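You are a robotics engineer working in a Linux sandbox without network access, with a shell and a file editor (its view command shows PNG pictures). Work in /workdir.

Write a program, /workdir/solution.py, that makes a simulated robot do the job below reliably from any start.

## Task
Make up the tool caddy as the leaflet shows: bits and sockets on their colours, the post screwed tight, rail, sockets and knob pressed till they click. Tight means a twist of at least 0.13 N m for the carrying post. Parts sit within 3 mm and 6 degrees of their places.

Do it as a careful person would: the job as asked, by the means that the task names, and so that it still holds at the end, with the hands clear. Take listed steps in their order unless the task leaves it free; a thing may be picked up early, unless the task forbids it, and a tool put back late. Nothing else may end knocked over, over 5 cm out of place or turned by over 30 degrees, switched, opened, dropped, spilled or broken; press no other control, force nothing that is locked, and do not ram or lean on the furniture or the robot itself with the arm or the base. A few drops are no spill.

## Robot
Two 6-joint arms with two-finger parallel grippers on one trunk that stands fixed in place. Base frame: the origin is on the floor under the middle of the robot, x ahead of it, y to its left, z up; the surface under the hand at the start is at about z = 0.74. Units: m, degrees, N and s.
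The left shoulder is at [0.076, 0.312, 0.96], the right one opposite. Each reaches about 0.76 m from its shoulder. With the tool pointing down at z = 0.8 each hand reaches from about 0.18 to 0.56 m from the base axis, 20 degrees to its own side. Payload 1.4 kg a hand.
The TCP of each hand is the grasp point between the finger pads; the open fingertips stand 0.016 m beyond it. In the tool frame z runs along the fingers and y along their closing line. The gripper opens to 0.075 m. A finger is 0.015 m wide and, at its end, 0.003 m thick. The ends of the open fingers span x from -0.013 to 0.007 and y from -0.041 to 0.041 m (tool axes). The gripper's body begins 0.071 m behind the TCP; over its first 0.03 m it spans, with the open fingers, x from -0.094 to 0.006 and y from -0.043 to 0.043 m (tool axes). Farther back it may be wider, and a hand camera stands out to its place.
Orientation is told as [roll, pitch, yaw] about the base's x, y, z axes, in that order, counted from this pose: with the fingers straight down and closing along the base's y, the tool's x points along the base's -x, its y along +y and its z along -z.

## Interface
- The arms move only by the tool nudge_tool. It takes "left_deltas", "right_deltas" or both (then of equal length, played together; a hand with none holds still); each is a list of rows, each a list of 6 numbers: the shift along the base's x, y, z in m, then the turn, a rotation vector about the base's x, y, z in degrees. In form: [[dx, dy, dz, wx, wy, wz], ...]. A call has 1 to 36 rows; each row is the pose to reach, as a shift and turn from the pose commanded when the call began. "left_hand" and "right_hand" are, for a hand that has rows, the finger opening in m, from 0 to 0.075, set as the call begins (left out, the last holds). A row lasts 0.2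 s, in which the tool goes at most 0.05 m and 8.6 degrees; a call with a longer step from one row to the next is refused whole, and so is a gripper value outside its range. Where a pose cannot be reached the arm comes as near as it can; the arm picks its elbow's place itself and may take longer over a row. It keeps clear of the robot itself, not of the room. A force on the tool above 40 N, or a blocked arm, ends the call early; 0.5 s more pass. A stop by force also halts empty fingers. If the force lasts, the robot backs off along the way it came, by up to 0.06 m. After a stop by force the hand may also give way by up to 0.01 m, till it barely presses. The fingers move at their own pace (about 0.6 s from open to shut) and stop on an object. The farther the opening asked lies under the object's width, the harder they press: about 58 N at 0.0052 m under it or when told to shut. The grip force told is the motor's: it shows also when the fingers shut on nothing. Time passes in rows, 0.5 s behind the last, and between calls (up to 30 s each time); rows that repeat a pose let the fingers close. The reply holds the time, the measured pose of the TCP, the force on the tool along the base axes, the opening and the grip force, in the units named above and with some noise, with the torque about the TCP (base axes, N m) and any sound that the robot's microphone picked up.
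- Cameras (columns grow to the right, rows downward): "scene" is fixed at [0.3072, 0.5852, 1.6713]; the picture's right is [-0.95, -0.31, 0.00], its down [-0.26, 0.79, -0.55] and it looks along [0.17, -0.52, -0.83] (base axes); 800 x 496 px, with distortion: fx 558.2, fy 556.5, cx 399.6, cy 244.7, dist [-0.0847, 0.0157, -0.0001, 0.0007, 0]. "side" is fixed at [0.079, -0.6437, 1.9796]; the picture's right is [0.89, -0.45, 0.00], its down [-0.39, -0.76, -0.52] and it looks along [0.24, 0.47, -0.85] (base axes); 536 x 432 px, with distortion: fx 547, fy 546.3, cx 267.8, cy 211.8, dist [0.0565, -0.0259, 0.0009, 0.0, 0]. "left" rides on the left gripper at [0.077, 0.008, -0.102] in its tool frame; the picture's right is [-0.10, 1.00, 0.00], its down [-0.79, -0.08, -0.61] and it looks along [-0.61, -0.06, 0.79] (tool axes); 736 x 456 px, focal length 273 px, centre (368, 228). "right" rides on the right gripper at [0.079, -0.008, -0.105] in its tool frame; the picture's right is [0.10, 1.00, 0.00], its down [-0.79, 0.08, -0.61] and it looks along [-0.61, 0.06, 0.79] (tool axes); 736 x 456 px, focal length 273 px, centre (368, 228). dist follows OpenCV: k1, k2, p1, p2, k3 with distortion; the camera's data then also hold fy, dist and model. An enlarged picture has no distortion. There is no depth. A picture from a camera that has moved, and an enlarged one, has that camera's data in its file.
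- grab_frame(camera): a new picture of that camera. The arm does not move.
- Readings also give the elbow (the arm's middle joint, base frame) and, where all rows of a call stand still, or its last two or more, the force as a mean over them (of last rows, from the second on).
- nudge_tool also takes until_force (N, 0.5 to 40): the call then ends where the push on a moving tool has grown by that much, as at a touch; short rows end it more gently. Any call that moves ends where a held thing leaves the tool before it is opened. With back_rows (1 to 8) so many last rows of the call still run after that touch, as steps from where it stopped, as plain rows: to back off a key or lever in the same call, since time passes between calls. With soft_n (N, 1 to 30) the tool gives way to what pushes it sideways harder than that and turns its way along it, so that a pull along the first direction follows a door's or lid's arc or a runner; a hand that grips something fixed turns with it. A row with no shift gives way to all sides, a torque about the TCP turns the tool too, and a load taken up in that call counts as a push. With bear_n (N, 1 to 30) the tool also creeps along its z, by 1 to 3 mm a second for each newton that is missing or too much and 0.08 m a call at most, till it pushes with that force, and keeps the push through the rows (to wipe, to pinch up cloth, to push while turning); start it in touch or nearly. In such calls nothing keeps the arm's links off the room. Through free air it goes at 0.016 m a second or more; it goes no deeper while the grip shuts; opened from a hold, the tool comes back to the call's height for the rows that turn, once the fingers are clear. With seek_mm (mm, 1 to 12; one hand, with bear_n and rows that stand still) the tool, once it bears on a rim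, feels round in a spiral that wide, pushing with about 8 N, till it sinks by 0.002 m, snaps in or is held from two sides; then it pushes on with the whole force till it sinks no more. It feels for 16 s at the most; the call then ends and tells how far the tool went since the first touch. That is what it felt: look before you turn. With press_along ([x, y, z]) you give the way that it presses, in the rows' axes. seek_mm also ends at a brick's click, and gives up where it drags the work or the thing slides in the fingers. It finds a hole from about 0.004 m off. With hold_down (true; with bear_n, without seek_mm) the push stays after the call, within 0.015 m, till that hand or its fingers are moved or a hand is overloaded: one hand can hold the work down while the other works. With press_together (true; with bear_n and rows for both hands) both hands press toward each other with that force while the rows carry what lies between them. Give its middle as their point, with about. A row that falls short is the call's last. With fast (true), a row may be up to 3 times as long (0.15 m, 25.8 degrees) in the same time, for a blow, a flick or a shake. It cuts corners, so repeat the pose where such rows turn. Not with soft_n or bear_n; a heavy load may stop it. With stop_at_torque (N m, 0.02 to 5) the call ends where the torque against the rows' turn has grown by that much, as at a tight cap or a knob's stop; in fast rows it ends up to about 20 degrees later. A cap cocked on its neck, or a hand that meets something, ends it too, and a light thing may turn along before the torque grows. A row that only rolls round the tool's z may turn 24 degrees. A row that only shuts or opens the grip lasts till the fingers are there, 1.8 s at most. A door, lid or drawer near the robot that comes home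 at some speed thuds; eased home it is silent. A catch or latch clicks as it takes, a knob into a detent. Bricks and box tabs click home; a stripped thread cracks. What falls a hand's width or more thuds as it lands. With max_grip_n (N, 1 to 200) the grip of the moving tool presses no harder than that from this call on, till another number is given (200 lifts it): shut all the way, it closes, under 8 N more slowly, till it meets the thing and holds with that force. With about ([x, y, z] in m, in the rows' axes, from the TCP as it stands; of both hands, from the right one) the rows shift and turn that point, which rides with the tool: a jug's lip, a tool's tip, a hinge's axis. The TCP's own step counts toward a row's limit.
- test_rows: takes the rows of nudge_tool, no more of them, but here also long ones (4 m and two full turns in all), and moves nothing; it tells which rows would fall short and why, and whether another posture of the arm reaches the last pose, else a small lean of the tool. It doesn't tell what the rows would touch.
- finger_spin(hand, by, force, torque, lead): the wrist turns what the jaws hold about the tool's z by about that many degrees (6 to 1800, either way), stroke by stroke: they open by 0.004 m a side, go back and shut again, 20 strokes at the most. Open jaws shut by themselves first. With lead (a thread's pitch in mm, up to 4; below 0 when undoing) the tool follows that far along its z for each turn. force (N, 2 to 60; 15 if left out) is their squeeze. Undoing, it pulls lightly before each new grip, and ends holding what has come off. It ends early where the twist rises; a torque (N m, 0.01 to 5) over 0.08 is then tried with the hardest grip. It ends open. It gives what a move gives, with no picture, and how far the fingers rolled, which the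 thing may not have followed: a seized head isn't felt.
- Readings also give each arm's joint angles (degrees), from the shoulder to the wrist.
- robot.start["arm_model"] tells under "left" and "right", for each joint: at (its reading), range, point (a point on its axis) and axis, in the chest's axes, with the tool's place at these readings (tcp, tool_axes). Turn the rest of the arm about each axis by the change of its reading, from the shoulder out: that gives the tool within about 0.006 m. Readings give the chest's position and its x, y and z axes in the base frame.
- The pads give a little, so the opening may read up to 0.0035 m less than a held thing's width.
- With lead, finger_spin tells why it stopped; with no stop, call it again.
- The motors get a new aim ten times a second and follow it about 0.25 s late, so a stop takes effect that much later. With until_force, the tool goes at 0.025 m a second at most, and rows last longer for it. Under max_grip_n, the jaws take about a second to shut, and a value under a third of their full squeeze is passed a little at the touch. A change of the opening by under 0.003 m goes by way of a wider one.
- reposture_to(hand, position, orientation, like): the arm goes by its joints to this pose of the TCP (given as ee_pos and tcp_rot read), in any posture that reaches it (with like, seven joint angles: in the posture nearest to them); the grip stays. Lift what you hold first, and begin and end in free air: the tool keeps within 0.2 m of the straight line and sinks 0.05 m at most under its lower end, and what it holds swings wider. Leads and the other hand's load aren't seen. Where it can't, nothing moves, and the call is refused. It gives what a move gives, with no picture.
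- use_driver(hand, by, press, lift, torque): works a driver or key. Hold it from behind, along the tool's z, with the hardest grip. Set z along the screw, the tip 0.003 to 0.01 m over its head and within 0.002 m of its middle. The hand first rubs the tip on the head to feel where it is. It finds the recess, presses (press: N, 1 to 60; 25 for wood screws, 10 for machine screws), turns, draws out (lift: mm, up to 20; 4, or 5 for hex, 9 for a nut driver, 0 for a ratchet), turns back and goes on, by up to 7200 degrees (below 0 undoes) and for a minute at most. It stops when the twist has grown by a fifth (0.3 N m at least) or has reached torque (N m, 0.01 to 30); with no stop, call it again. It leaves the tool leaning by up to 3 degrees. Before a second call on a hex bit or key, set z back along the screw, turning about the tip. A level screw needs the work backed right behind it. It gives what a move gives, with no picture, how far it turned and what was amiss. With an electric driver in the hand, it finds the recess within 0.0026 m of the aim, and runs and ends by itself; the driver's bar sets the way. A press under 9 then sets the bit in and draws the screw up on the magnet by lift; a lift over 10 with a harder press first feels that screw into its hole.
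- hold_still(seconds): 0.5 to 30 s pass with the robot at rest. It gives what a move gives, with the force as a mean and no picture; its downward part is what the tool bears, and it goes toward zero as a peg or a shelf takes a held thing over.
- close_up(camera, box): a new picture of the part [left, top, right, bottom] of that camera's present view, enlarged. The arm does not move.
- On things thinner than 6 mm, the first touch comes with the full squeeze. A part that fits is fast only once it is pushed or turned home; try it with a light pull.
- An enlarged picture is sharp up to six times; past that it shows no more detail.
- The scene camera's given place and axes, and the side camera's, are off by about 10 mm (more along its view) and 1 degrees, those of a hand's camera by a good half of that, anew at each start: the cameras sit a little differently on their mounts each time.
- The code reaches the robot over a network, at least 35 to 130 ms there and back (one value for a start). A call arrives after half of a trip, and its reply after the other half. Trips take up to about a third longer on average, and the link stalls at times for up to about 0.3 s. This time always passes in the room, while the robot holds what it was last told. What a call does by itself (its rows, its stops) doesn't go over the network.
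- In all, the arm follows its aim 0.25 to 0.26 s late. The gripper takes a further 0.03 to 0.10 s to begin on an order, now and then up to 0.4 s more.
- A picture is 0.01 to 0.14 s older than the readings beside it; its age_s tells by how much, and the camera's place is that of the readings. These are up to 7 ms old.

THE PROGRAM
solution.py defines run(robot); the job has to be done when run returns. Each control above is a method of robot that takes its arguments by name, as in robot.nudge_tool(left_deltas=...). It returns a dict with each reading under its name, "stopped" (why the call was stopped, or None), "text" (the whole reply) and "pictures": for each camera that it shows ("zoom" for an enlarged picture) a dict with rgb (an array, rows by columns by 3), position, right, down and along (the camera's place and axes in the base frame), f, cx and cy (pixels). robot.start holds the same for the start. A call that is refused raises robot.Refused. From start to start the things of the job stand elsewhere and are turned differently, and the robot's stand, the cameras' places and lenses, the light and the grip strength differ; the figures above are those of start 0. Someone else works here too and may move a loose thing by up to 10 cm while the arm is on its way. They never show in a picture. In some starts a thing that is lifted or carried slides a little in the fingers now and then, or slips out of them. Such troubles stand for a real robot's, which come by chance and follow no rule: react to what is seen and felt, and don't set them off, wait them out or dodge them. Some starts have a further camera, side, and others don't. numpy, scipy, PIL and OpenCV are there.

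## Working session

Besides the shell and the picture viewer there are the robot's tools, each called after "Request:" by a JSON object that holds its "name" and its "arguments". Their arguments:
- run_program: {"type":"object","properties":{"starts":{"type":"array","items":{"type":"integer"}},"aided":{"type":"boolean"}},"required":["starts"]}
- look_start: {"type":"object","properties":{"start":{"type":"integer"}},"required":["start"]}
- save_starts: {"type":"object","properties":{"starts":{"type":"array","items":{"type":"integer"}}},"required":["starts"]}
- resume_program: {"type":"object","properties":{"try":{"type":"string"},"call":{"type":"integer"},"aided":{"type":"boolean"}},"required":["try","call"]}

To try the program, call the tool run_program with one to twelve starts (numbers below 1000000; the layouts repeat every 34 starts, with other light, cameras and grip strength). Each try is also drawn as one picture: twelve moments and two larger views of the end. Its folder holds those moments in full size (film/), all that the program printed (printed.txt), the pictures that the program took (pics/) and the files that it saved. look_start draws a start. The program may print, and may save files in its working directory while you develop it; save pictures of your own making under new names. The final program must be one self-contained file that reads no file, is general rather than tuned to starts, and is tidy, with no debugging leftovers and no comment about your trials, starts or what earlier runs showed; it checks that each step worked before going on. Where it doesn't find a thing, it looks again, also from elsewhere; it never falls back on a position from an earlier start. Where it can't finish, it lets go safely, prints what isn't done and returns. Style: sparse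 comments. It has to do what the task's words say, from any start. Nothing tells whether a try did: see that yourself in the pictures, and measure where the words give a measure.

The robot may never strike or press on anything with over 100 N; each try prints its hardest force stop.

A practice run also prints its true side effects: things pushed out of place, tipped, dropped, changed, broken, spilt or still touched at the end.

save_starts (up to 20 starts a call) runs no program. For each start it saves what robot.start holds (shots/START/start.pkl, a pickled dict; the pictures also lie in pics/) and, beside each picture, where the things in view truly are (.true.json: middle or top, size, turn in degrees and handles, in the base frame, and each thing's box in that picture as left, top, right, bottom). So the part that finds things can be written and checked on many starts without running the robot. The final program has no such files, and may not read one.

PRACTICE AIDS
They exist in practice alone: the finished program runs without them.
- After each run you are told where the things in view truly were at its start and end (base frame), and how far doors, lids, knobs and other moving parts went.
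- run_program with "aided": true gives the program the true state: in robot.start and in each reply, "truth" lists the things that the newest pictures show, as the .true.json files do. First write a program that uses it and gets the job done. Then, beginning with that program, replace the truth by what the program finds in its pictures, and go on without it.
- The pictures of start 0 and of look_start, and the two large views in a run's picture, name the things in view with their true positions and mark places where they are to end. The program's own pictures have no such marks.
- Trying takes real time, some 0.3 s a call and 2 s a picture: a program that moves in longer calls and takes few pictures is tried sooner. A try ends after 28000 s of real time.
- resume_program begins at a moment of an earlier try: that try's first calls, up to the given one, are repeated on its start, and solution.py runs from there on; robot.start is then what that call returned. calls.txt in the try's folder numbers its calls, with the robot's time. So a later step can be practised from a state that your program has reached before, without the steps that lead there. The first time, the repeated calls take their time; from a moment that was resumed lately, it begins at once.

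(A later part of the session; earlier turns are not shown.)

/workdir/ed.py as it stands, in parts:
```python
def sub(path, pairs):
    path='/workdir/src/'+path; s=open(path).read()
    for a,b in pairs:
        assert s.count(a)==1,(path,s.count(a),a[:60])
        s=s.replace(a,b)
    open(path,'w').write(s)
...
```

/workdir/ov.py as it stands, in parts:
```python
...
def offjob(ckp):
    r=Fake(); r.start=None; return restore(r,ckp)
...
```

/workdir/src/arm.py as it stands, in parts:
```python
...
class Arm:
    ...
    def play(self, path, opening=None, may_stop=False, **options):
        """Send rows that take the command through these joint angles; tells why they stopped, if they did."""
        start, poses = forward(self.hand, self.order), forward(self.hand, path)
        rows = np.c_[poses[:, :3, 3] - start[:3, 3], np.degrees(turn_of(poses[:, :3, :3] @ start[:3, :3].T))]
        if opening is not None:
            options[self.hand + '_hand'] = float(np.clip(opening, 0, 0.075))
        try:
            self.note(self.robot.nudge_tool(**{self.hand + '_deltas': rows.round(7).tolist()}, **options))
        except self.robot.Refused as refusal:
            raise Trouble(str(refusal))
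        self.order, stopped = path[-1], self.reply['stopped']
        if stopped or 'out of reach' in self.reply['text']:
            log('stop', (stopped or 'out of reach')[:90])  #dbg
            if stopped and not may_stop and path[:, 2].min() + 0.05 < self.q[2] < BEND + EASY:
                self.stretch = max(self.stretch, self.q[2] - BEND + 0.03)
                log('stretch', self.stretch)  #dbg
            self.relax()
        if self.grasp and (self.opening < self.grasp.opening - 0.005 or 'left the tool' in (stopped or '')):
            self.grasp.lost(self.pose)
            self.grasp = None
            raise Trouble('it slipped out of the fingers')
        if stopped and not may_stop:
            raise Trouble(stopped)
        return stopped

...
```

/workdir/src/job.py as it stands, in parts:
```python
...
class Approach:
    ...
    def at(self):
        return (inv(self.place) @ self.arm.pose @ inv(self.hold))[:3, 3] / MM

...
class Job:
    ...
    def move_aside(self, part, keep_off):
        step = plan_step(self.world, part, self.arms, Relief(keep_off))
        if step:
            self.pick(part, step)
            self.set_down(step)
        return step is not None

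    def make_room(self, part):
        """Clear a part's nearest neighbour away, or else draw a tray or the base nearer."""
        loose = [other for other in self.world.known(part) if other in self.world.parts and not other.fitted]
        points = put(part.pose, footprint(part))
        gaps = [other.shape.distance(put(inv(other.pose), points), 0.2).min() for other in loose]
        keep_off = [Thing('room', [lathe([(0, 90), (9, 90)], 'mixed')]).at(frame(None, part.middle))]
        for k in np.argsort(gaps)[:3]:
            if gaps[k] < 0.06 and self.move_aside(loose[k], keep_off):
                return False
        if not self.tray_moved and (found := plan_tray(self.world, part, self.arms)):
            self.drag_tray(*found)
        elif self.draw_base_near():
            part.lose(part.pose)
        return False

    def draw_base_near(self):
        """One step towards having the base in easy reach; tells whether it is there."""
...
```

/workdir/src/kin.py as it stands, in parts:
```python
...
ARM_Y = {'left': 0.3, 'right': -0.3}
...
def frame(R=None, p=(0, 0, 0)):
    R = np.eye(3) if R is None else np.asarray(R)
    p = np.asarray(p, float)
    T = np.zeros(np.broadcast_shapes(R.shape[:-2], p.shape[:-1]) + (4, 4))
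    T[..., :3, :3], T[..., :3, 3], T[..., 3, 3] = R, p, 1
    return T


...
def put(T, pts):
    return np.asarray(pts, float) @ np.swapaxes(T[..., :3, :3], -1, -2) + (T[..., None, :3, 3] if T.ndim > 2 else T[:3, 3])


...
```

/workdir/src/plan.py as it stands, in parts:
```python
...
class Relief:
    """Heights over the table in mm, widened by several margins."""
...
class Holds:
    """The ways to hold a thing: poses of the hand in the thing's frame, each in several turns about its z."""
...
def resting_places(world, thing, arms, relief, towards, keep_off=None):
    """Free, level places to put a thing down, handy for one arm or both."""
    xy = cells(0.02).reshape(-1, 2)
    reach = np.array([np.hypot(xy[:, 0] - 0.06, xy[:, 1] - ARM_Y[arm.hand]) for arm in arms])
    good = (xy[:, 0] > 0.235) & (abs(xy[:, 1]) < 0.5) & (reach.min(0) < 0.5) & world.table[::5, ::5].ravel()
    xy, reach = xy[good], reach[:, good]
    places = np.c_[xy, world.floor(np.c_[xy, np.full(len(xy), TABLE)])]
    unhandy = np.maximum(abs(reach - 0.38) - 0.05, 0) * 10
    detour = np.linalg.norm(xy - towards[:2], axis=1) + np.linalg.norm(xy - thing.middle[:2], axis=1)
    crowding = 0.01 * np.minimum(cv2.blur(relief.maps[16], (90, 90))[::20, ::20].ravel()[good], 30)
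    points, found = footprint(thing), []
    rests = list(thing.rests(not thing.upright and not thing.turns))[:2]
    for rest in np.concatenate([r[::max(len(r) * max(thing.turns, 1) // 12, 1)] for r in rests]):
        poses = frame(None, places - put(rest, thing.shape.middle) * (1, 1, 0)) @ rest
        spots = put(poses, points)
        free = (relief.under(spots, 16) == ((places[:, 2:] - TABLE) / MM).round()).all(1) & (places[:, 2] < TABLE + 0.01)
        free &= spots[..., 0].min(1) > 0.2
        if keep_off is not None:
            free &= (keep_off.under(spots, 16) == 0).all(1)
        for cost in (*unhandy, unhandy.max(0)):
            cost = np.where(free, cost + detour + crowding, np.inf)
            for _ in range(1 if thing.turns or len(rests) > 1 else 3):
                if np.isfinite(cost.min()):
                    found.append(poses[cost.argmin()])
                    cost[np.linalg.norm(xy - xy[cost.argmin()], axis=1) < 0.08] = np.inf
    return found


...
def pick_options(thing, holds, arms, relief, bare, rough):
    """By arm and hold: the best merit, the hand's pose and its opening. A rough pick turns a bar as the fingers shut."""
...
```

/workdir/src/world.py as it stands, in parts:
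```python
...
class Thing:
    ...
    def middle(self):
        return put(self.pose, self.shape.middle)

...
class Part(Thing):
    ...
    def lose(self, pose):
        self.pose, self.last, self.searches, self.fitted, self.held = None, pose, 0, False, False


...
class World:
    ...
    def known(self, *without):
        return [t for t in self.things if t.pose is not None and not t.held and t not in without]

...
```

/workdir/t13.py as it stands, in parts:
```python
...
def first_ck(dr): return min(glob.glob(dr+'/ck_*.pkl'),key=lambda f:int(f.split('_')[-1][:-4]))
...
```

```bash
cd /workdir && cat t51.py; echo ------; cat t52.py; echo ------; cat t53.py; echo -----; cat t30.py; echo ----; cat t33.py; cat ed.py; cat build.py
```

```text
from t33 import *
def restock(dr,a,b,name):
    J=at(dr,a); W=J.world; L=loadp(dr)
    V=[getview(J,L,e[0]) for e in L[1:] if a<e[0]<=b and 'path' in e[3]]
    p=[p for p in W.parts if p.name==name][0]; p.handled=True; p.origin=p.pose if p.pose is not None else W.base.pose; p.last=p.origin; p.pose=None
    W.take_stock(V); return J,p
if __name__=='__main__':
    J,p=restock('runs/043_start151',410,453,'yellow socket'); W,arms=J.world,J.arms; print(p.pose.round(3))
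    pickle.dump([t.pose for t in W.things],open('p151.pkl','wb'))
    for st in (.2,.4527):
        arms[1].stretch=st
        s=plan_step(W,p,arms); print(s and (s.merit,s.arm.hand,s.final,s.grasp[:3,2:].T.round(3),s.opening))
        holds=Holds(p); relief,bare=Relief(W.known()),Relief(W.known(p))
        m=pick_options(p,holds,arms,relief,bare,False)[0]; print([(i,round(m[1,i],1)) for i in np.flatnonzero(m[1]>-500)])
------
from t33 import *
J=at('runs/043_start151',410); W,arms=J.world,J.arms; p=W.sockets[2]; p.handled=True
for t,P in zip(W.things,pickle.load(open('p151.pkl','rb'))): t.pose=P
relief,bare=Relief(W.known()),Relief(W.known(p)); holds=Holds(p); seat=W.base.pose@p.seat
places=resting_places(W,p,arms,bare,seat[:3,3])
ends=holds.rate(arms,seat,.005,bare); print('ends',ends.max((1,2)),[(q.name,q.fitted) for q in W.sockets])
for P in places:
    if P[2,2]>.9:
        m=holds.rate(arms,P,.016,bare).max(-1); print(P[:3,3].round(2),[[i for i in np.flatnonzero(m[a]>-500).tolist() if i>=33] for a in (0,1)])
print(len(places)); print([(t.name,t.pose[:3,3].round(3).tolist()) for t in W.known() if t not in W.bits])
for P in places:
    if P[2,2]<.9:
        m=holds.rate(arms,P,.016,bare).max(-1); k=[[i for i in np.flatnonzero(m[a]>-500).tolist() if 33<=i<48] for a in (0,1)]
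        if k[0] or k[1]: print(P[:3,3].round(2),round(np.degrees(np.arctan2(P[1,2],P[0,2]))),k)
print({tuple(P[:2,3].round(1)) for P in places if P[2,2]<.9})
empty=Relief([])
R=list(p.rests(True))[1]
for r in (.3,.36,.42,.48,.54):
    o=[]
    for rest in R:
        P=frame(None,(.06+r,-.3,TABLE))@rest; m=holds.rate(arms[1:],P,.016,empty).max(-1)[0]
        if m[33:48].max()>-500: o.append('%d:%.0f'%(np.degrees(np.arctan2(P[1,2],P[0,2])),m[33:48].max()))
    print(r,*o)
------
from t33 import *
J=at('runs/043_start156',305); W,arms=J.world,J.arms; p=W.knob; a=arms[1]; print(a.stretch,a.errors[18:],np.degrees(a.errors[12:18]))
for xy in ((.764,-.388),(.767,-.386),(.77,-.385),(.774,-.385),(.778,-.385)):
    p.pose=frame(None,(*xy,.74)); holds=Holds(p); relief,bare=Relief(W.known()),Relief(W.known(p))
    m=pick_options(p,holds,arms,relief,bare,False)[0]; print(xy,[(int(i),round(float(m[1,i]),1)) for i in np.flatnonzero(m[1]>-500)])
    P=holds.at(p.pose)[22:]; r=np.minimum(a.room(P.reshape(-1,4,4)),a.room(raised(P.reshape(-1,4,4),.06))).reshape(P.shape[:2]); print('   ',r.max(1).round(2))
print([(t.name,t.pose[:2,3].round(3)) for t in W.known() if np.linalg.norm(t.pose[:2,3]-p.pose[:2,3])<.35])
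-----
# smoke test of travel / hook_in / rub_in with an ideal arm; which rail holds get chosen
from t13 import *
import job as jm
def fake(self,path,opening=None,may_stop=False,**o):
    P=forward(self.hand,np.vstack([self.order,path])); assert np.linalg.norm(np.diff(P[:,:3,3],axis=0),axis=1).max()<(0.15 if o.get('fast') else 0.05)
    self.q=self.order=path[-1]; self.reply={'text':'','stopped':None}
Arm.play=fake
for dr in sys.argv[1:]:
    J=offjob(first_ck(dr)); W,arms=J.world,J.arms; o=dr[-3:]
    for a in arms: a.stretch=STRETCHED; a.grasp=None; a.shunned=[]; a.order=a.q
    st,bl=plan_drag(W,arms)
    if st: W.move_base(st.target)
    for t in (W.level,W.driver,W.post,W.knob,W.rail):
        if t in (W.level,W.rail):
          for k in range(4):
            st=plan_step(W,t,arms)
            if st is None: o+=' NONE'; break
            o+=' %s %s x=%.0f z=%.0f w=%.0f'%(t.name,say(st),st.hold[0,3]*1e3,st.hold[2,3]*1e3,st.width*1e3)
            a=st.arm; J.travel(a,raised(st.grasp,.05),st.opening); a.settle(st.grasp); a.grasp=Grasp(t,a,st)
            J.travel(a,raised(st.target@a.grasp.hold,.025))
            if st.final:
                A=Approach(a,st.target@a.grasp.hold,stroke(0,0,t.depth+9))
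                try: o+=' %s'%(A.hook_in(t) if t is W.level else A.rub_in(t))
                except Trouble as e: o+=' T:%s'%e
            a.grasp=None; t.held=False; t.pose=st.target
            if st.final: break
        t.pose=W.base.pose@t.seat; t.fitted=True
    print(o,flush=True)
----
from t13 import *
import plan
def last_state(J,dr,n):
    f=open(dr+'/keep.pkl','rb'); best=None
    while True:
        try: m,tag,kw=pickle.load(f)
        except EOFError: break
        if tag=='state' and m<=n: best=kw
    for t,p in zip(J.world.things,best['poses']): t.pose=p
def at(dr,n):
    ck=max([f for f in glob.glob(dr+'/ck_*.pkl') if int(f.split('_')[-1][:-4])<=n],key=lambda f:int(f.split('_')[-1][:-4]))
    J=offjob(ck); last_state(J,dr,n)
    for a in J.arms: a.shunned=[]; a.stretch=getattr(a,'stretch',STRETCHED)
    return J
if __name__=='__main__':
    J=at('runs/036_start130',203); W,arms=J.world,J.arms; p=W.post
    holds=Holds(p); poses=holds.at(p.pose)[LEANS.index(0)]; a=arms[1]
    tr=turning_room(W,arms)[1]; k=np.argsort(-tr)[:4]
    print(W.base.pose[:3,3],tr[k],a.room(poses[k]),a.room(raised(poses[k],.06)),rate(a,poses[k],.0386,Relief(W.known())))
    J=at('runs/036_start128',650); W,arms=J.world,J.arms; p=W.sockets[-1]
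    print(p.pose.round(3), [(t.name,t.pose[:2,3].round(3)) for t in W.known() if np.linalg.norm(t.pose[:2,3]-p.pose[:2,3])<.3])
    holds=Holds(p); relief,bare=Relief(W.known()),Relief(W.known(p))
    m=pick_options(p,holds,arms,relief,bare,False)[0]; print(m.max(1), [(i,round(m[1,i],1)) for i in np.flatnonzero(m[1]>-500)])
    P=holds.at(p.pose); r=arms[1].room(P.reshape(-1,4,4)).reshape(P.shape[:2]); print(r.max(1)[-40:].round(2))
def sub(path, pairs):
    path='/workdir/src/'+path; s=open(path).read()
    for a,b in pairs:
        assert s.count(a)==1,(path,s.count(a),a[:60])
        s=s.replace(a,b)
    open(path,'w').write(s)
def block(path,start,end,new):
    path='/workdir/src/'+path; s=open(path).read(); i=s.index(start); j=s.index(end,i) if end else len(s)
    open(path,'w').write(s[:i]+new+s[j:])
# python3 build.py final | dev [MODE] [extra.py]
import re, sys
final = sys.argv[1] == 'final'
out = []
for name in ['kin'] + ['debug'] * (not final) + ['arm', 'shapes', 'parts', 'vision', 'calib', 'world', 'plan', 'job']:
    lines = [l for l in open(f'/workdir/src/{name}.py').read().split('\n') if not re.match(r'(import|from) ', l) and not (final and l.endswith('#dbg'))]
    out.append('\n'.join(lines).strip('\n'))
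head = '''"""Makes up the tool caddy: calibrates the arms on the base, finds each part with the hand cameras and fits it."""
import copy

import cv2
import numpy as np
from scipy.optimize import linear_sum_assignment
from scipy.spatial import ConvexHull
from scipy.spatial.transform import Rotation as Rot

'''
if not final:
    head = "import os; os.environ['OMP_NUM_THREADS'] = os.environ['OPENBLAS_NUM_THREADS'] = '1'\n" + head + "import pickle, time\nMODE = %r\n" % (sys.argv[2] if len(sys.argv) > 2 else '')
    if sys.argv[-1].endswith('.py'): out.append(open(sys.argv[-1]).read())
open('/workdir/solution.py', 'w').write(head + '\n\n\n'.join(out) + '\n')
```

```bash
cd /workdir && cp -r src src_old8 && cat > e1.py <<'E'
from ed import *
sub('arm.py', [("""        self.order, stopped = path[-1], self.reply['stopped']
""", """        self.order, stopped = path[-1], self.reply['stopped']
        dropped = 'left the tool' in (stopped or '')
"""),
("if stopped and not may_stop and path", "if stopped and not (may_stop or dropped) and path"),
("(self.opening < self.grasp.opening - 0.005 or 'left the tool' in (stopped or '')):", "(dropped or self.opening < self.grasp.opening - 0.005):")])
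sub('plan.py', [("for _ in range(1 if thing.turns or len(rests) > 1 else 3):", "for _ in range(1 if thing.turns else 3):")])
E
python3 e1.py && time python3 t51.py 2>&1 | tail -8; cat src/parts.py | sed -n 1,136p
```

```text
 [ 0.003  1.     0.001  0.755]
 [ 0.     0.     0.     1.   ]]
(np.float64(-16.217653752693547), 'right', False, array([[ 0.174, -0.029, -0.984],
       [ 0.536, -0.456,  0.769]]), np.float64(0.035199999999999995))
[(np.int64(50), np.float64(-1.6)), (np.int64(51), np.float64(-1.6)), (np.int64(52), np.float64(-0.8)), (np.int64(54), np.float64(-1.9)), (np.int64(55), np.float64(-1.2)), (np.int64(56), np.float64(-0.5)), (np.int64(57), np.float64(-0.5)), (np.int64(59), np.float64(-1.6)), (np.int64(60), np.float64(-1.6)), (np.int64(61), np.float64(-0.9)), (np.int64(62), np.float64(-0.8)), (np.int64(64), np.float64(-2.3)), (np.int64(65), np.float64(-2.3)), (np.int64(66), np.float64(-2.3)), (np.int64(67), np.float64(-2.3)), (np.int64(69), np.float64(-2.7)), (np.int64(70), np.float64(-2.7)), (np.int64(71), np.float64(-2.6)), (np.int64(72), np.float64(-2.4)), (np.int64(74), np.float64(-3.2)), (np.int64(75), np.float64(-3.3)), (np.int64(76), np.float64(-3.0)), (np.int64(77), np.float64(-3.0)), (np.int64(84), np.float64(-2.5)), (np.int64(85), np.float64(-1.7)), (np.int64(86), np.float64(-1.7)), (np.int64(87), np.float64(-0.9)), (np.int64(89), np.float64(-1.5)), (np.int64(90), np.float64(-0.8)), (np.int64(91), np.float64(-0.4)), (np.int64(92), np.float64(-0.4)), (np.int64(94), np.float64(-1.5)), (np.int64(95), np.float64(-1.6)), (np.int64(96), np.float64(-1.6)), (np.int64(97), np.float64(-0.8))]
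(np.float64(-16.217653752693547), 'right', False, array([[ 0.174, -0.029, -0.984],
       [ 0.536, -0.456,  0.769]]), np.float64(0.035199999999999995))
[(np.int64(50), np.float64(-2.2)), (np.int64(51), np.float64(-2.3)), (np.int64(52), np.float64(-1.5)), (np.int64(55), np.float64(-1.3)), (np.int64(56), np.float64(-0.5)), (np.int64(57), np.float64(-0.5)), (np.int64(59), np.float64(-2.3)), (np.int64(60), np.float64(-1.6)), (np.int64(61), np.float64(-1.6)), (np.int64(62), np.float64(-0.8)), (np.int64(64), np.float64(-2.8)), (np.int64(65), np.float64(-2.9)), (np.int64(66), np.float64(-2.3)), (np.int64(67), np.float64(-2.3)), (np.int64(69), np.float64(-3.2)), (np.int64(70), np.float64(-3.2)), (np.int64(71), np.float64(-2.6)), (np.int64(72), np.float64(-2.6)), (np.int64(74), np.float64(-3.7)), (np.int64(75), np.float64(-3.7)), (np.int64(76), np.float64(-3.0)), (np.int64(77), np.float64(-3.0)), (np.int64(85), np.float64(-1.7)), (np.int64(86), np.float64(-1.7)), (np.int64(87), np.float64(-0.9)), (np.int64(89), np.float64(-2.0)), (np.int64(90), np.float64(-1.3)), (np.int64(91), np.float64(-0.6)), (np.int64(92), np.float64(-0.6)), (np.int64(94), np.float64(-2.1)), (np.int64(95), np.float64(-1.6)), (np.int64(96), np.float64(-1.6)), (np.int64(97), np.float64(-1.0))]
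import numpy as np
from shapes import *

DECK = 16.0
SOCKET_R = dict(zip(COLOURS, (8.5, 9.0, 9.6, 10.9, 12.0, 13.0)))
SOCKET_X = dict(zip(COLOURS, np.arange(-2.5, 3) * 36.4))
BIT_X = dict(zip(COLOURS, np.arange(-3.5, 4) * 22.0))
RAIL_Y, HOLDER_Y, POST_Y, DRIVER_Y, LEVEL_X = -14.0, -62.0, 28.0, 70.0, -72.0
PIN_X = (-72.8, 36.4)


def pocket(x, y, half_x, half_y, gap):
    walls = []
    for s in (-1, 1):
        walls.append(box(*sorted((x + s * half_x, x + s * (half_x + 2.5))), y - half_y, y + half_y, DECK, DECK + 7, 'teal', 0))
        for t in (-1, 1):
            walls.append(box(*sorted((x + s * gap, x + s * (half_x + 2.5))), *sorted((y + t * half_y, y + t * (half_y + 2.5))),
                             DECK, DECK + 7, 'teal', 0))
    return walls


def base_solids():
    solids = [box(-125, 125, -98, 98, 0, DECK, 'teal', 0.3, 1.3)]
    solids += [disc(x, -87, DECK + 0.1, 5.5, colour) for colour, x in BIT_X.items()]
    solids += [box(-104, 104, y - 0.6, y + 0.6, DECK, DECK + 0.1, 'white') for y in (RAIL_Y - 13, RAIL_Y + 13)]
    solids += [box(x - 0.6, x + 0.6, RAIL_Y - 11, RAIL_Y + 11, DECK, DECK + 0.1, 'white') for x in (-106, 106)]
    solids += pocket(0, HOLDER_Y, 96, 13, 20) + pocket(LEVEL_X, POST_Y, 38.3, 8.8, 14)
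    solids += [lathe([(DECK, r), (DECK + h, r)], 'steel', x, y, 0, 8) for x, y, r, h in
               ((0, POST_Y, 4, 12), (PIN_X[0], RAIL_Y, 3, 8), (PIN_X[1], RAIL_Y, 3, 8))]
    for s in (-1, 1):
        solids.append(box(*sorted((s * 104.5, s * 107.5)), DRIVER_Y - 12, DRIVER_Y + 12, DECK, DECK + 17, 'teal', 0))
        solids += [box(x - 5, x + 5, *sorted((DRIVER_Y + s * w, DRIVER_Y + s * (w + 2.5))), DECK, DECK + h, 'teal', 0)
                   for x, w, h in ((-83, 19, 12.5), (-13, 19, 12.5), (35, 6.7, 17))]
    return solids


def rail_solids():
    solids = [box(-105, 105, -12, 12, 0, 10, 'black', 0.7, 0.5)]
    solids += [lathe([(10, 4.4), (17.9, 4.4), (19, 3.3)], colour, x, sides=16) for colour, x in SOCKET_X.items()]
    return solids


def holder_solids():
    solids = [box(-95, 95, -12, 12, 0, 20, 'grey', 0.5, 0.4)]
    for colour, x in BIT_X.items():
        solids += [disc(x, 0, 20.1, 7.75, colour), disc(x, 0, 20.2, 5, 'mixed', 0)]
    return solids


def level_solids():
    return [box(-37.5, 37.5, -8, 8, 0, 22, 'amber', 1, 0.9), box(-15, 15, -5.5, 5.5, 22, 22.1, 'mixed', 0),
            box(-13.5, 13.5, -4.3, 4.3, 22, 22.2, 'lime', 0.5), box(-15, 15, -8.1, 8.1, 6, 16, 'mixed', 0),
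            box(-12, 12, -8.2, 8.2, 8, 14, 'lime', 0)]


def driver_solids():
    squash = 27 / 35
    return [lying([(-102.5, 4), (-100, 10), (-95, 14), (-88, 16)], 'mint', 13.5, squash),
            lying([(-88, 16), (-78, 17.2), (-60, 17.5), (-45, 17), (-30, 14.5)], 'mixed', 13.5, squash),
            lying([(-30, 14.5), (-20, 13.8), (-6, 14.6)], 'black', 13.5, squash),
            lying([(-6, 15), (0, 15)], 'mint', 13.5, squash),
            lying([(0, 3.2), (62, 3.2)], 'steel', 13.5), lying([(62, 5), (102.5, 5)], 'steel', 13.5)]


def post_solids():
    return [lathe([(0, 11), (13, 11), (18, 9)], 'steel', trust=0.6), lathe([(18, 9), (60, 9)], 'steel'),
            lathe([(60, 9), (62, 11.3), (89, 11.3), (90, 10.3)], 'steel'), lathe([(90, 4.5), (99, 4.5), (100, 3.5)], 'steel')]


def knob_solids():
    return [lathe([(0, 12), (13, 12)], 'brick', trust=0.6),
            lathe([(13, 17.5), (14.5, 19), (23.3, 19), (25, 17.75), (28.3, 10)], 'brick', sides=32)]


def socket_solids(colour):
    r = SOCKET_R[colour]
    return [lathe([(0, r), (6, r)], 'steel', trust=0.4), lathe([(6, r + 0.1), (20, r + 0.1)], colour),
            lathe([(20, r), (27, r), (28, r - 0.8)], 'steel', trust=0.7)]


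def bit_solids(colour):
    return [lathe([(0, 3.4), (18, 3.4)], 'steel', trust=0.5, sides=12),
            lathe([(18, 4), (19, 4.65), (35, 4.65), (36, 4)], colour, sides=16),
            lathe([(36, 3), (41, 3), (50, 1.5)], 'steel', trust=0, sides=8)]


def block_solids():
    return [box(-70.5, 70.5, -37.5, 37.5, 0, 13, 'wood', 1, 0.5)]


def tray_solids():
    solids = [box(-126, 126, -116, 116, 0, 4, 'tray', 0)]
    for s in (-1, 1):
        solids += [box(*sorted((s * 123, s * 128.5)), -114, 114, 0, 13, 'tray'), box(-124, 124, *sorted((s * 112.5, s * 118)), 0, 13, 'tray')]
    return solids


def finger_solids(side):
    sections = [(16, -5, 3), (0, -20, 5), (-14, -35, 7.5), (-50, -88, 22), (-71, -90, 22)]
    return [([(x, side * y, z) for z, back, thick in pair for x in (back, 5) for y in (0, thick)], 'dark', 0)
            for pair in zip(sections, sections[1:])]


def palm_solids():
    return [box(-94, 6, -44, 44, -101, -68, 'dark', 0), box(-85, 0, -40, 40, -250, -101, 'dark', 0)]


def camera_solids():
    cube = [(86.3 + 0.79 * up - 0.61 * on, y, 0.61 * up + 0.79 * on - 113.5) for up in (-12, 12) for on in (-12, 12) for y in (-21, 21)]
    return [(cube, 'dark', 0), box(0, 80, -14, 14, -124, -104, 'dark', 0)]


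def motor_solids():
    return [lying([(30, 34), (88, 34)], 'dark', 0)]


def across(xs, y, zs, width, heading=0):
    """Grips as (x, y, z, heading, width), from both ends."""
    return [(x, y, z, heading + flip, width) for x in xs for z in zs for flip in (0, 180)]


def around(zs, width):
    return [(0, 0, z, 0, width) for z in zs]


BRIMS = {'rail': 16.5, 'driver': 20, 'knob': 25}
DRIVER_GRIPS = across((-45, -58, -70, -30), 0, (21, 26, 31), 34.7)
RAIL_GRIPS = (across((0, -15, 15, -28, 28, -38, 38, -45, 45), 0, (18, 21), 24)
              + [grip for heading in (0, 45, 90, 135) for grip in across((-18.2, 18.2), 0, [28], 8.8, heading)])
BASE_GRIPS = (across((-60, -35, 35, 60), HOLDER_Y, [33.7], 31) + across((LEVEL_X - 25, LEVEL_X + 25), POST_Y, [33.7], 22.6)
              + across([35], DRIVER_Y, [35], 18.4) + across([-13], DRIVER_Y, [35], 43) + across((-106, 106), DRIVER_Y, [35], 3, 90))


def leaflet_solids():
    return [([(x, y, z) for x in (k * 10, 250 - k * 10) for y in (-215, 215) for z in (k * 21.5, k * 21.5 + 32)], 'mixed', 0)
            for k in range(12)]
real	0m34.297s
user	0m34.939s
sys	0m0.389s
```

```bash
cd /workdir && cat > e2.py <<'E'
from ed import *
sub('job.py', [("""        elif self.draw_base_near():
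            part.lose(part.pose)
""", """        elif self.draw_base_near():
            self.move_aside(part, keep_off)
            part.lose(part.pose)
""")])
E
python3 e2.py; cat > t54.py <<'E'
from t33 import *
J=at('runs/043_start156',305); W,arms=J.world,J.arms; a=arms[1]
for p in (W.knob,W.sockets[1],W.post):
  print(p.name,p.grips,p.brim)
  for far in [(57,14),(58,14),(59,14),(60,14),(60,16),(62,16),(59,15),(62,18),(65,18)]:
    plan.FAR=(far,)
    o=[]
    for r in np.arange(.70,.76,.005):
        p.pose=frame(None,(.06+r,-.385,.74)); holds=Holds(p); relief,bare=Relief([p]),Relief([])
        m=pick_options(p,holds,arms,relief,bare,False)[0][1][-3:]
        o.append(''.join('x' if v>-500 else '.' for v in m))
    print(far,' '.join(o))
E
python3 t54.py; cat src/kin.py | sed -n 60,136p
```

```text
knob [(0, 0, 23, 0, 38), (0, 0, 31, 0, 38)] 22
(57, 14) xx. xx. ... ... ... ... ... ... ... ... ... ... ...
(58, 14) x.. x.. x.. ... ... ... ... ... ... ... ... ... ...
(59, 14) ... ... ... ... ... ... ... ... ... ... ... ... ...
(60, 14) ... ... ... ... ... ... ... ... ... ... ... ... ...
(60, 16) ... ... ... ... ... ... ... ... ... ... ... ... ...
(62, 16) ... ... ... ... ... ... ... ... ... ... ... ... ...
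(59, 15) ... ... ... ... ... ... ... ... ... ... ... ... ...
(62, 18) ... ... ... ... ... ... ... ... ... ... ... ... ...
(65, 18) ... ... ... ... ... ... ... ... ... ... ... ... ...
orange socket [(0, 0, 21, 0, 18.0), (0, 0, 27, 0, 18.0), (0, 0, 32, 0, 18.0)] 25.0
(57, 14) xxx xxx ... ... ... ... ... ... ... ... ... ... ...
(58, 14) xx. xx. xx. ... ... ... ... ... ... ... ... ... ...
(59, 14) x.. x.. x.. ... ... ... ... ... ... ... ... ... ...
(60, 14) ... ... ... ... ... ... ... ... ... ... ... ... ...
(60, 16) x.. x.. x.. x.. ... ... ... ... ... ... ... ... ...
(62, 16) ... ... ... ... ... ... ... ... ... ... ... ... ...
(59, 15) x.. x.. x.. ... ... ... ... ... ... ... ... ... ...
(62, 18) ... ... ... ... ... ... ... ... ... ... ... ... ...
(65, 18) ... ... ... ... ... ... ... ... ... ... ... ... ...
post [(0, 0, 80, 0, 22.6)] 97.0
(57, 14) .xx ... ... ... ... ... ... ... ... ... ... ... ...
(58, 14) xxx ... ... ... ... ... ... ... ... ... ... ... ...
(59, 14) xxx xxx ... ... ... ... ... ... ... ... ... ... ...
(60, 14) xxx xxx xxx ... ... ... ... ... ... ... ... ... ...
(60, 16) xxx xxx xxx ... ... ... ... ... ... ... ... ... ...
(62, 16) xxx xxx xxx xxx ... ... ... ... ... ... ... ... ...
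(59, 15) xxx xxx ... ... ... ... ... ... ... ... ... ... ...
(62, 18) xxx xxx xxx xxx xxx ... ... ... ... ... ... ... ...
(65, 18) ... ... ... ... ... ... ... ... ... ... ... ... ...

def yaw_of(T):
    return np.arctan2(T[1, 0], T[0, 0])


def wrap(a):
    return (a + np.pi) % (2 * np.pi) - np.pi


def raised(T, dz):
    return frame(None, (0, 0, dz)) @ T


def between(a, b, n):
    t = np.arange(1, n + 1)[:, None] / n
    return frame(turn(t * turn_of(b[:3, :3] @ a[:3, :3].T)) @ a[:3, :3], a[:3, 3] + t * (b[:3, 3] - a[:3, 3]))


def links(hand, q):
    q = np.asarray(q, float)
    R1 = rot(2, q[..., 0])
    R2 = R1 @ rot(1, q[..., 1])
    R3 = R2 @ rot(1, q[..., 2] - np.pi / 2)
    R4 = R3 @ rot(1, q[..., 3] - np.pi / 2)
    R5 = R4 @ rot(0, q[..., 4])
    R6 = R5 @ rot(2, q[..., 5]) @ DOWN
    shoulder = np.array([0.06, ARM_Y[hand], 0.96]) + 0.02 * R1[..., 0]
    elbow = shoulder + UPPER * R2[..., 2]
    knuckle = elbow + R3 @ np.array([0.245, 0, 0.06])
    wrist = knuckle - WRIST * R4[..., 2]
    return (shoulder, elbow, knuckle, wrist), (R1, R2, R3, R4, R5), frame(R6, wrist + R6 @ TOOL)


def forward(hand, q):
    return links(hand, q)[2]


def solve(hand, T, stretch):
    """Joint angles for tool poses, the elbow bent by stretch at least, and how far (rad) they stay from the limits."""
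    R = T[..., :3, :3]
    w = T[..., :3, 3] - R @ TOOL - np.array([0.06, ARM_Y[hand], 0.96])
    a1 = np.arctan2(w[..., 1], w[..., 0])
    M = rot(2, -a1) @ R @ DOWN
    pitch = np.arctan2(M[..., 0, 2], M[..., 2, 2])
    a5 = -np.arcsin(np.clip(M[..., 1, 2], -1, 1))
    a6 = np.arctan2(M[..., 1, 0], M[..., 1, 1])
    r = np.hypot(w[..., 0], w[..., 1]) - 0.02 + WRIST * np.sin(pitch)
    z = w[..., 2] + WRIST * np.cos(pitch)
    c = (r * r + z * z - UPPER ** 2 - FORE ** 2) / (2 * UPPER * FORE)
    e = np.arccos(np.clip(c, -1, np.cos(stretch)))
    a2 = np.arctan2(r, z) - np.arctan2(FORE * np.sin(e), UPPER + FORE * np.cos(e))
    a3 = e + BEND
    q = np.stack([a1, a2, a3, pitch + np.pi - a2 - a3, a5, a6], -1)
    room = np.minimum(q - Q_LO, Q_HI - q).min(-1)
    return np.clip(q, Q_LO, Q_HI), np.minimum(room, np.where(e > stretch + 1e-6, e - stretch, 3 * (np.cos(stretch) - c)))


def jacobian(hand, q):
    T, moved = forward(hand, q), forward(hand, q + 1e-6 * np.eye(6))
    return np.c_[moved[:, :3, 3] - T[:3, 3], turn_of(moved[:, :3, :3] @ T[:3, :3].T)].T / 1e-6


def read_pose(reply, hand):
    return frame(Rot.from_euler('xyz', reply[hand + '_tcp_rot'], degrees=True).as_matrix() @ DOWN, reply[hand + '_ee_pos'])


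def read_joints(reply, hand):
    j = np.radians(reply[hand + '_joint angles'])
    s = 1 if hand == 'right' else -1
    q = np.array([s * j[0], j[1], j[3], j[4], s * (np.pi / 2 - j[5]), -s * j[6]])
    J = jacobian(hand, q)[:3]
    return q + J.T @ np.linalg.solve(J @ J.T + 0.02 * np.eye(3), reply[hand + '_ee_pos'] - forward(hand, q)[:3, 3])


def aim(yaw, lean=0.0, roll=0.0):
    """Tool axes for a heading, leant about the closing line and rolled about the tool's x."""
    return rot(2, yaw) @ rot(0, roll) @ rot(1, -np.asarray(lean)) @ DOWN
```

```bash
cd /workdir && cat t13.py | head -40; cat > t55.py <<'E'
from t13 import *
import collections
D=collections.defaultdict(list)
for dr in sorted(glob.glob('runs/*_start*')):
    if int(dr[5:8])<25: continue
    try: J=offjob(first_ck(dr))
    except Exception as e: continue
    s=int(dr.split('start')[1]); W=J.world
    far=[(t.name,round(min(np.hypot(t.middle[0]-.06,t.middle[1]-y) for y in ARM_Y.values()),3)) for t in W.parts if t.pose is not None]
    far=[f for f in far if f[1]>.67]
    D[s%34].append((s,far))
for k in sorted(D):
    seen=set(); o=[]
    for s,f in D[k]:
        if s not in seen: seen.add(s); o.append('%d:%s'%(s,','.join('%s %.3f'%(n.replace(' socket','S'),r) for n,r in f)))
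    print(k,' | '.join(o))
E
python3 t55.py
```

```text
# planner dry run on a surveyed world
from bench import *
def lean(T): return np.degrees(np.arccos(min(1,-T[2,2])))
def say(st): return '%s%.1f/%d%s'%(st.arm.hand[0],st.merit,lean(st.grasp),'' if st.final else '>')
def first_ck(dr): return min(glob.glob(dr+'/ck_*.pkl'),key=lambda f:int(f.split('_')[-1][:-4]))
def dry(dr):
    J=offjob(first_ck(dr)); W,arms=J.world,J.arms; t0=time.time(); st,bl=plan_drag(W,arms); o='%s(%d)'%(dr[-3:],int(dr.split('start')[-1])%34)
    if st:
        o+=' drag %s %s'%((st.target-W.base.pose)[:2,3].round(2),say(st))
        for b in bl:
            s2=plan_step(W,b,arms,Relief([W.base.at(p) for p in between(W.base.pose,st.target,4)])); o+=' '+b.name[:3]+(say(s2) if s2 else 'NONE')
            if s2: b.pose=s2.target
        W.move_base(st.target)
    o+=' |'
    for t in W.parts:
        if t.pose is None: o+=' '+t.name[:3]+':LOST'; t.pose=W.base.pose@t.seat; t.fitted=True; continue
        r=min(np.hypot(t.middle[0]-.06,t.middle[1]-y) for y in (.3,-.3)); p=''
        for k in range(4):
            st=plan_step(W,t,arms)
            if st is None: p+='NONE(%.3f)'%r; break
            p+=say(st); t.pose=st.target
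            if st.final: break
        if not(st and k==0 and st.merit>-3): o+=' '+t.name[:3]+':'+p
        t.pose=W.base.pose@t.seat; t.fitted=True
        if t is W.post: s2=plan_screw(W,arms); o+=' screw:'+(say(s2) if s2 else 'NONE')
    print(o,'%.0fs'%(time.time()-t0),flush=True)
if __name__=='__main__':
    for dr in sys.argv[1:]: dry(dr)
0 0: | 102: | 136:
1 1: | 103: | 137:
2 104:yellowS 0.674 | 138:yellowS 0.676
3 105: | 139:
4 4: | 106: | 140:
5 107:orangeS 0.689,purpleS 0.675 | 141:orangeS 0.689,blueS 0.671,purpleS 0.671
6 6: | 108: | 142:
7 109:level 0.681 | 143:level 0.681 | 177:level 0.683
8 110: | 144:
9 111:knob 0.689 | 145:knob 0.692
10 112: | 146:
11 113:yellowS 0.682 | 147:level 0.671,yellowS 0.682
12 114: | 148:
13 115:black bit 0.684 | 149:
14 116:orangeS 0.729
15 117: | 151:knob 0.671
16 118: | 152:
17 119: | 153:
18 120:level 0.714,greenS 0.689
19 121: | 155:
20 122:knob 0.710 | 156:knob 0.709
21 123:knob 0.682 | 157:knob 0.684
22 124:
23 125: | 159:
24 126:
25 127:
26 128:greenS 0.689
27 129:blueS 0.706
28 130: | 164:
29 131:
30 132:yellowS 0.695
31 133:
32 134:
33 135:
```

```bash
cd /workdir && ls -d runs/*start116 runs/*start14 runs/*start48 runs/*start150 2>/dev/null; cat > t56.py <<'E'
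from t13 import *
def draw(W,extra=(),name='o.png',S=900):
    im=np.full((int(.85*S),int(1.5*S),3),255,np.uint8)
    f=lambda p:np.c_[(.75-p[:,1])*S,(.9-p[:,0])*S].astype(np.int32)
    for t in sorted(W.known(),key=lambda t:t.middle[2]):
        for s in t.shape.solids:
            cv2.polylines(im,[cv2.convexHull(f(put(t.pose,s)))],True,(120,120,120),1)
        if t in W.parts and t not in W.bits: cv2.putText(im,t.name[:6],tuple(f(t.middle[None])[0].tolist()),0,.4,(0,0,200))
    for y in ARM_Y.values(): cv2.circle(im,tuple(f(np.array([[.06,y]]))[0].tolist()),int(.71*S),(0,160,0),1)
    for t,P,c in extra:
        for s in t.shape.solids[:1]: cv2.polylines(im,[cv2.convexHull(f(put(P,s)))],True,c,1)
    return im
if __name__=='__main__':
    ims=[]
    for s in sys.argv[1:]:
        dr=sorted(glob.glob('runs/*_start'+s))[-1]; J=offjob(first_ck(dr)); ims.append(draw(J.world,S=520))
    cv2.imwrite('o.png',np.vstack([np.hstack(ims[:2]),np.hstack(ims[2:])]))
E
python3 t56.py 116 120 156 129; cat src/world.py | sed -n 1,130p
```

```text
runs/032_start116
import copy
import cv2
import numpy as np
from scipy.optimize import linear_sum_assignment
from kin import *
from vision import *
from calib import *
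from debug import *

AREA = np.array([[0.1, -0.8], [1.0, 0.8]])
HOLES = np.array([(x, y, 0) for x in (-54, -18, 18, 54) for y in (-22.5, 22.5)]) * MM
POST_FLANK = [(z, 9) for z in (24, 32, 40, 48, 56)] + [(z, 11.3) for z in (66, 75, 84)]


class Thing:
    """Turns tells how many ways round it looks the same about its z; 0 for a turned body."""

    def __init__(self, name, solids, keys=(), turns=1, grips=()):
        self.name, self.shape, self.keys, self.turns = name, Shape(solids), [NAMES.index(k) for k in keys], turns
        self.brim = BRIMS.get(name, self.shape.hi[2] / MM) - 3
        self.pose, self.grips, self.held, self.fitted = None, grips, False, False

    def at(self, pose):
        twin = copy.copy(self)
        twin.pose = pose
        return twin

    @property
    def middle(self):
        return put(self.pose, self.shape.middle)

    @property
    def upright(self):
        return self.pose[2, 2] > 0.94

    def rests(self, fallen):
        """The ways it can lie on a level floor."""
        fallen = fallen and self.name != 'driver'
        tilts = [0] + ([np.pi / 2, np.pi] if fallen else []) + ([-np.pi / 2] if fallen and self.turns else [])
        tilts += [np.radians(55), np.radians(125)] if fallen and self.name == 'knob' else []
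        for tilt in tilts:
            R = rot(0, tilt)
            yaws = np.arange(0, 360 / max(self.turns, 1), 3 if self.turns else 12) if self.turns or 0 < tilt < 3 else [0]
            yield frame(rot(2, np.radians(yaws)) @ R, (0, 0, -(self.shape.ends @ R[2]).min()))


class Part(Thing):
    """Its seat is given on the base. It stands depth mm over the seat when it misses, and rest mm, give or take play, when it is in.
    Bias allows for the give of the fingers, along the hand's heading."""

    def __init__(self, name, solids, keys, turns, grips, seat, depth, snaps=False, carrier=None, rest=0, play=3, bias=0):
        super().__init__(name, solids, keys, turns, grips)
        self.seat, self.depth, self.rest = frame(None, np.add(seat, (0, 0, DECK)) * MM), depth, rest
        self.snaps, self.carrier, self.bias, self.play = snaps, carrier, bias, 1.5 if snaps else play
        self.fast = self.handled = False
        self.last, self.origin, self.searches, self.refuted = None, None, 0, []

    def lose(self, pose):
        self.pose, self.last, self.searches, self.fitted, self.held = None, pose, 0, False, False


def in_range(points):
    x, y = points[..., 0], points[..., 1]
    return (x > 0.19) & (abs(y) < 0.72) & (np.hypot(x - 0.06, abs(y) - 0.3) < 0.8)


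def cells(step):
    return np.stack(np.meshgrid(*(np.arange(a, b, step) for a, b in AREA.T), indexing='ij'), -1)


def mosaic(views, z, step):
    """The table as seen from straight above."""
    xy = cells(step)
    points, total, weight = np.dstack([xy, np.full(xy.shape[:2], z)]), 0, 1e-9
    for view in views:
        uv = view.project(points)
        w = (view.sees(uv) * ((view.eye[2] - z) / ((points - view.eye) ** 2).sum(-1)) ** 4)[..., None]
        total, weight = total + w * view.sample(uv), weight + w
    return total / weight


def oblong(tone, step, half, band, yaws, sides=4, zone=1):
    """Where the tone best steps down across all the sides of an oblong: merit, x, y, yaw."""
    n = int((np.hypot(*half) + 1.5 * band) / step)
    u = np.stack(np.meshgrid(*[np.arange(-n, n + 1) * step] * 2, indexing='ij'), -1)
    best = (-1,)
    for yaw in np.radians(yaws):
        local, merit = u @ rot(2, yaw)[:2, :2], zone
        for axis, sign in ((0, -1), (1, -1), (1, 1), (0, 1))[:sides]:
            out = sign * local[..., axis] - half[axis]
            kernel = -np.sign(out) * (abs(out) < band) * (abs(local[..., 1 - axis]) < half[1 - axis])
            contrast = cv2.filter2D(tone.astype(np.float32), -1, (2 * kernel / abs(kernel).sum()).astype(np.float32))
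            merit = merit * np.tanh(np.maximum(contrast, 0.01)) ** (1 / sides)
        at = np.unravel_index(merit.argmax(), merit.shape)
        best = max(best, (merit.max(), *(AREA[0] + step * np.array(at)), yaw))
    return best


def agreed(points, colour, views, most):
    """Those of the points, some way apart, at which most views show the paint."""
    hits, seen = np.zeros((2, len(points)))
    for view in views if len(points) else ():
        uv = view.project(points)[None]
        hits += view.sees(uv)[0] * likeness(view.sample(uv), colour)[0]
        seen += view.sees(uv)[0]
    kept = []
    for point in points[np.argsort(-hits / (seen + 1.5))]:
        if len(kept) < most and all(np.linalg.norm(point - other) > 0.008 for other in kept):
            kept.append(point)
    return kept


class World:
    def __init__(self):
        self.base = Thing('base', base_solids(), ('yellow', 'green'), grips=BASE_GRIPS)
        self.block, self.leaflet = Thing('block', block_solids(), turns=2), Thing('leaflet', leaflet_solids())
        self.trays = [Thing('tray', tray_solids(), grips=across([-125.7], 0, [23], 4.6, 90)) for _ in range(2)]
        spots = ('yellow', 'orange', 'green')
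        self.level = Part('level', level_solids(), ('amber', 'lime'), 2, across((0, -12, 12, -24, 24, -31, 31), 0, (20, 25, 31), 16), (LEVEL_X, POST_Y, 0), 7)
        self.driver = Part('driver', driver_solids(), ('mint',), 1, DRIVER_GRIPS, (0, DRIVER_Y, 0), 12)
        self.post = Part('post', post_solids(), (), 0, around([80], 22.6), (0, POST_Y, 0), 11, rest=4.5)
        self.knob = Part('knob', knob_solids(), ('brick',), 0, around((23, 31), 38), (0, POST_Y, 90), 10, True, self.post)
        self.rail = Part('rail', rail_solids(), spots, 1, RAIL_GRIPS, (0, RAIL_Y, 0), 8, True)
        self.holder = Part('holder', holder_solids(), spots, 1, across((0, -20, 20, -40, 40), 0, (20, 25, 31), 24), (0, HOLDER_Y, 0), 7)
        self.sockets = [Part(c + ' socket', socket_solids(c), (c,), 0, around((21, 27, 32), 2 * SOCKET_R[c]), (x, RAIL_Y, 10), 9, True, self.rail, bias=-0.7)
                        for c, x in SOCKET_X.items()]
        self.bits = [Part(c + ' bit', bit_solids(c), (c,), 0, around([36], 9.3), (x, HOLDER_Y, 4), 16, False, self.holder, play=10)
                     for c, x in BIT_X.items()]
        self.parts = [self.level, self.driver, self.post, self.knob, self.rail, *self.sockets, self.holder, *self.bits]
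        self.things = [self.base, self.block, self.leaflet, *self.trays, *self.parts]
```

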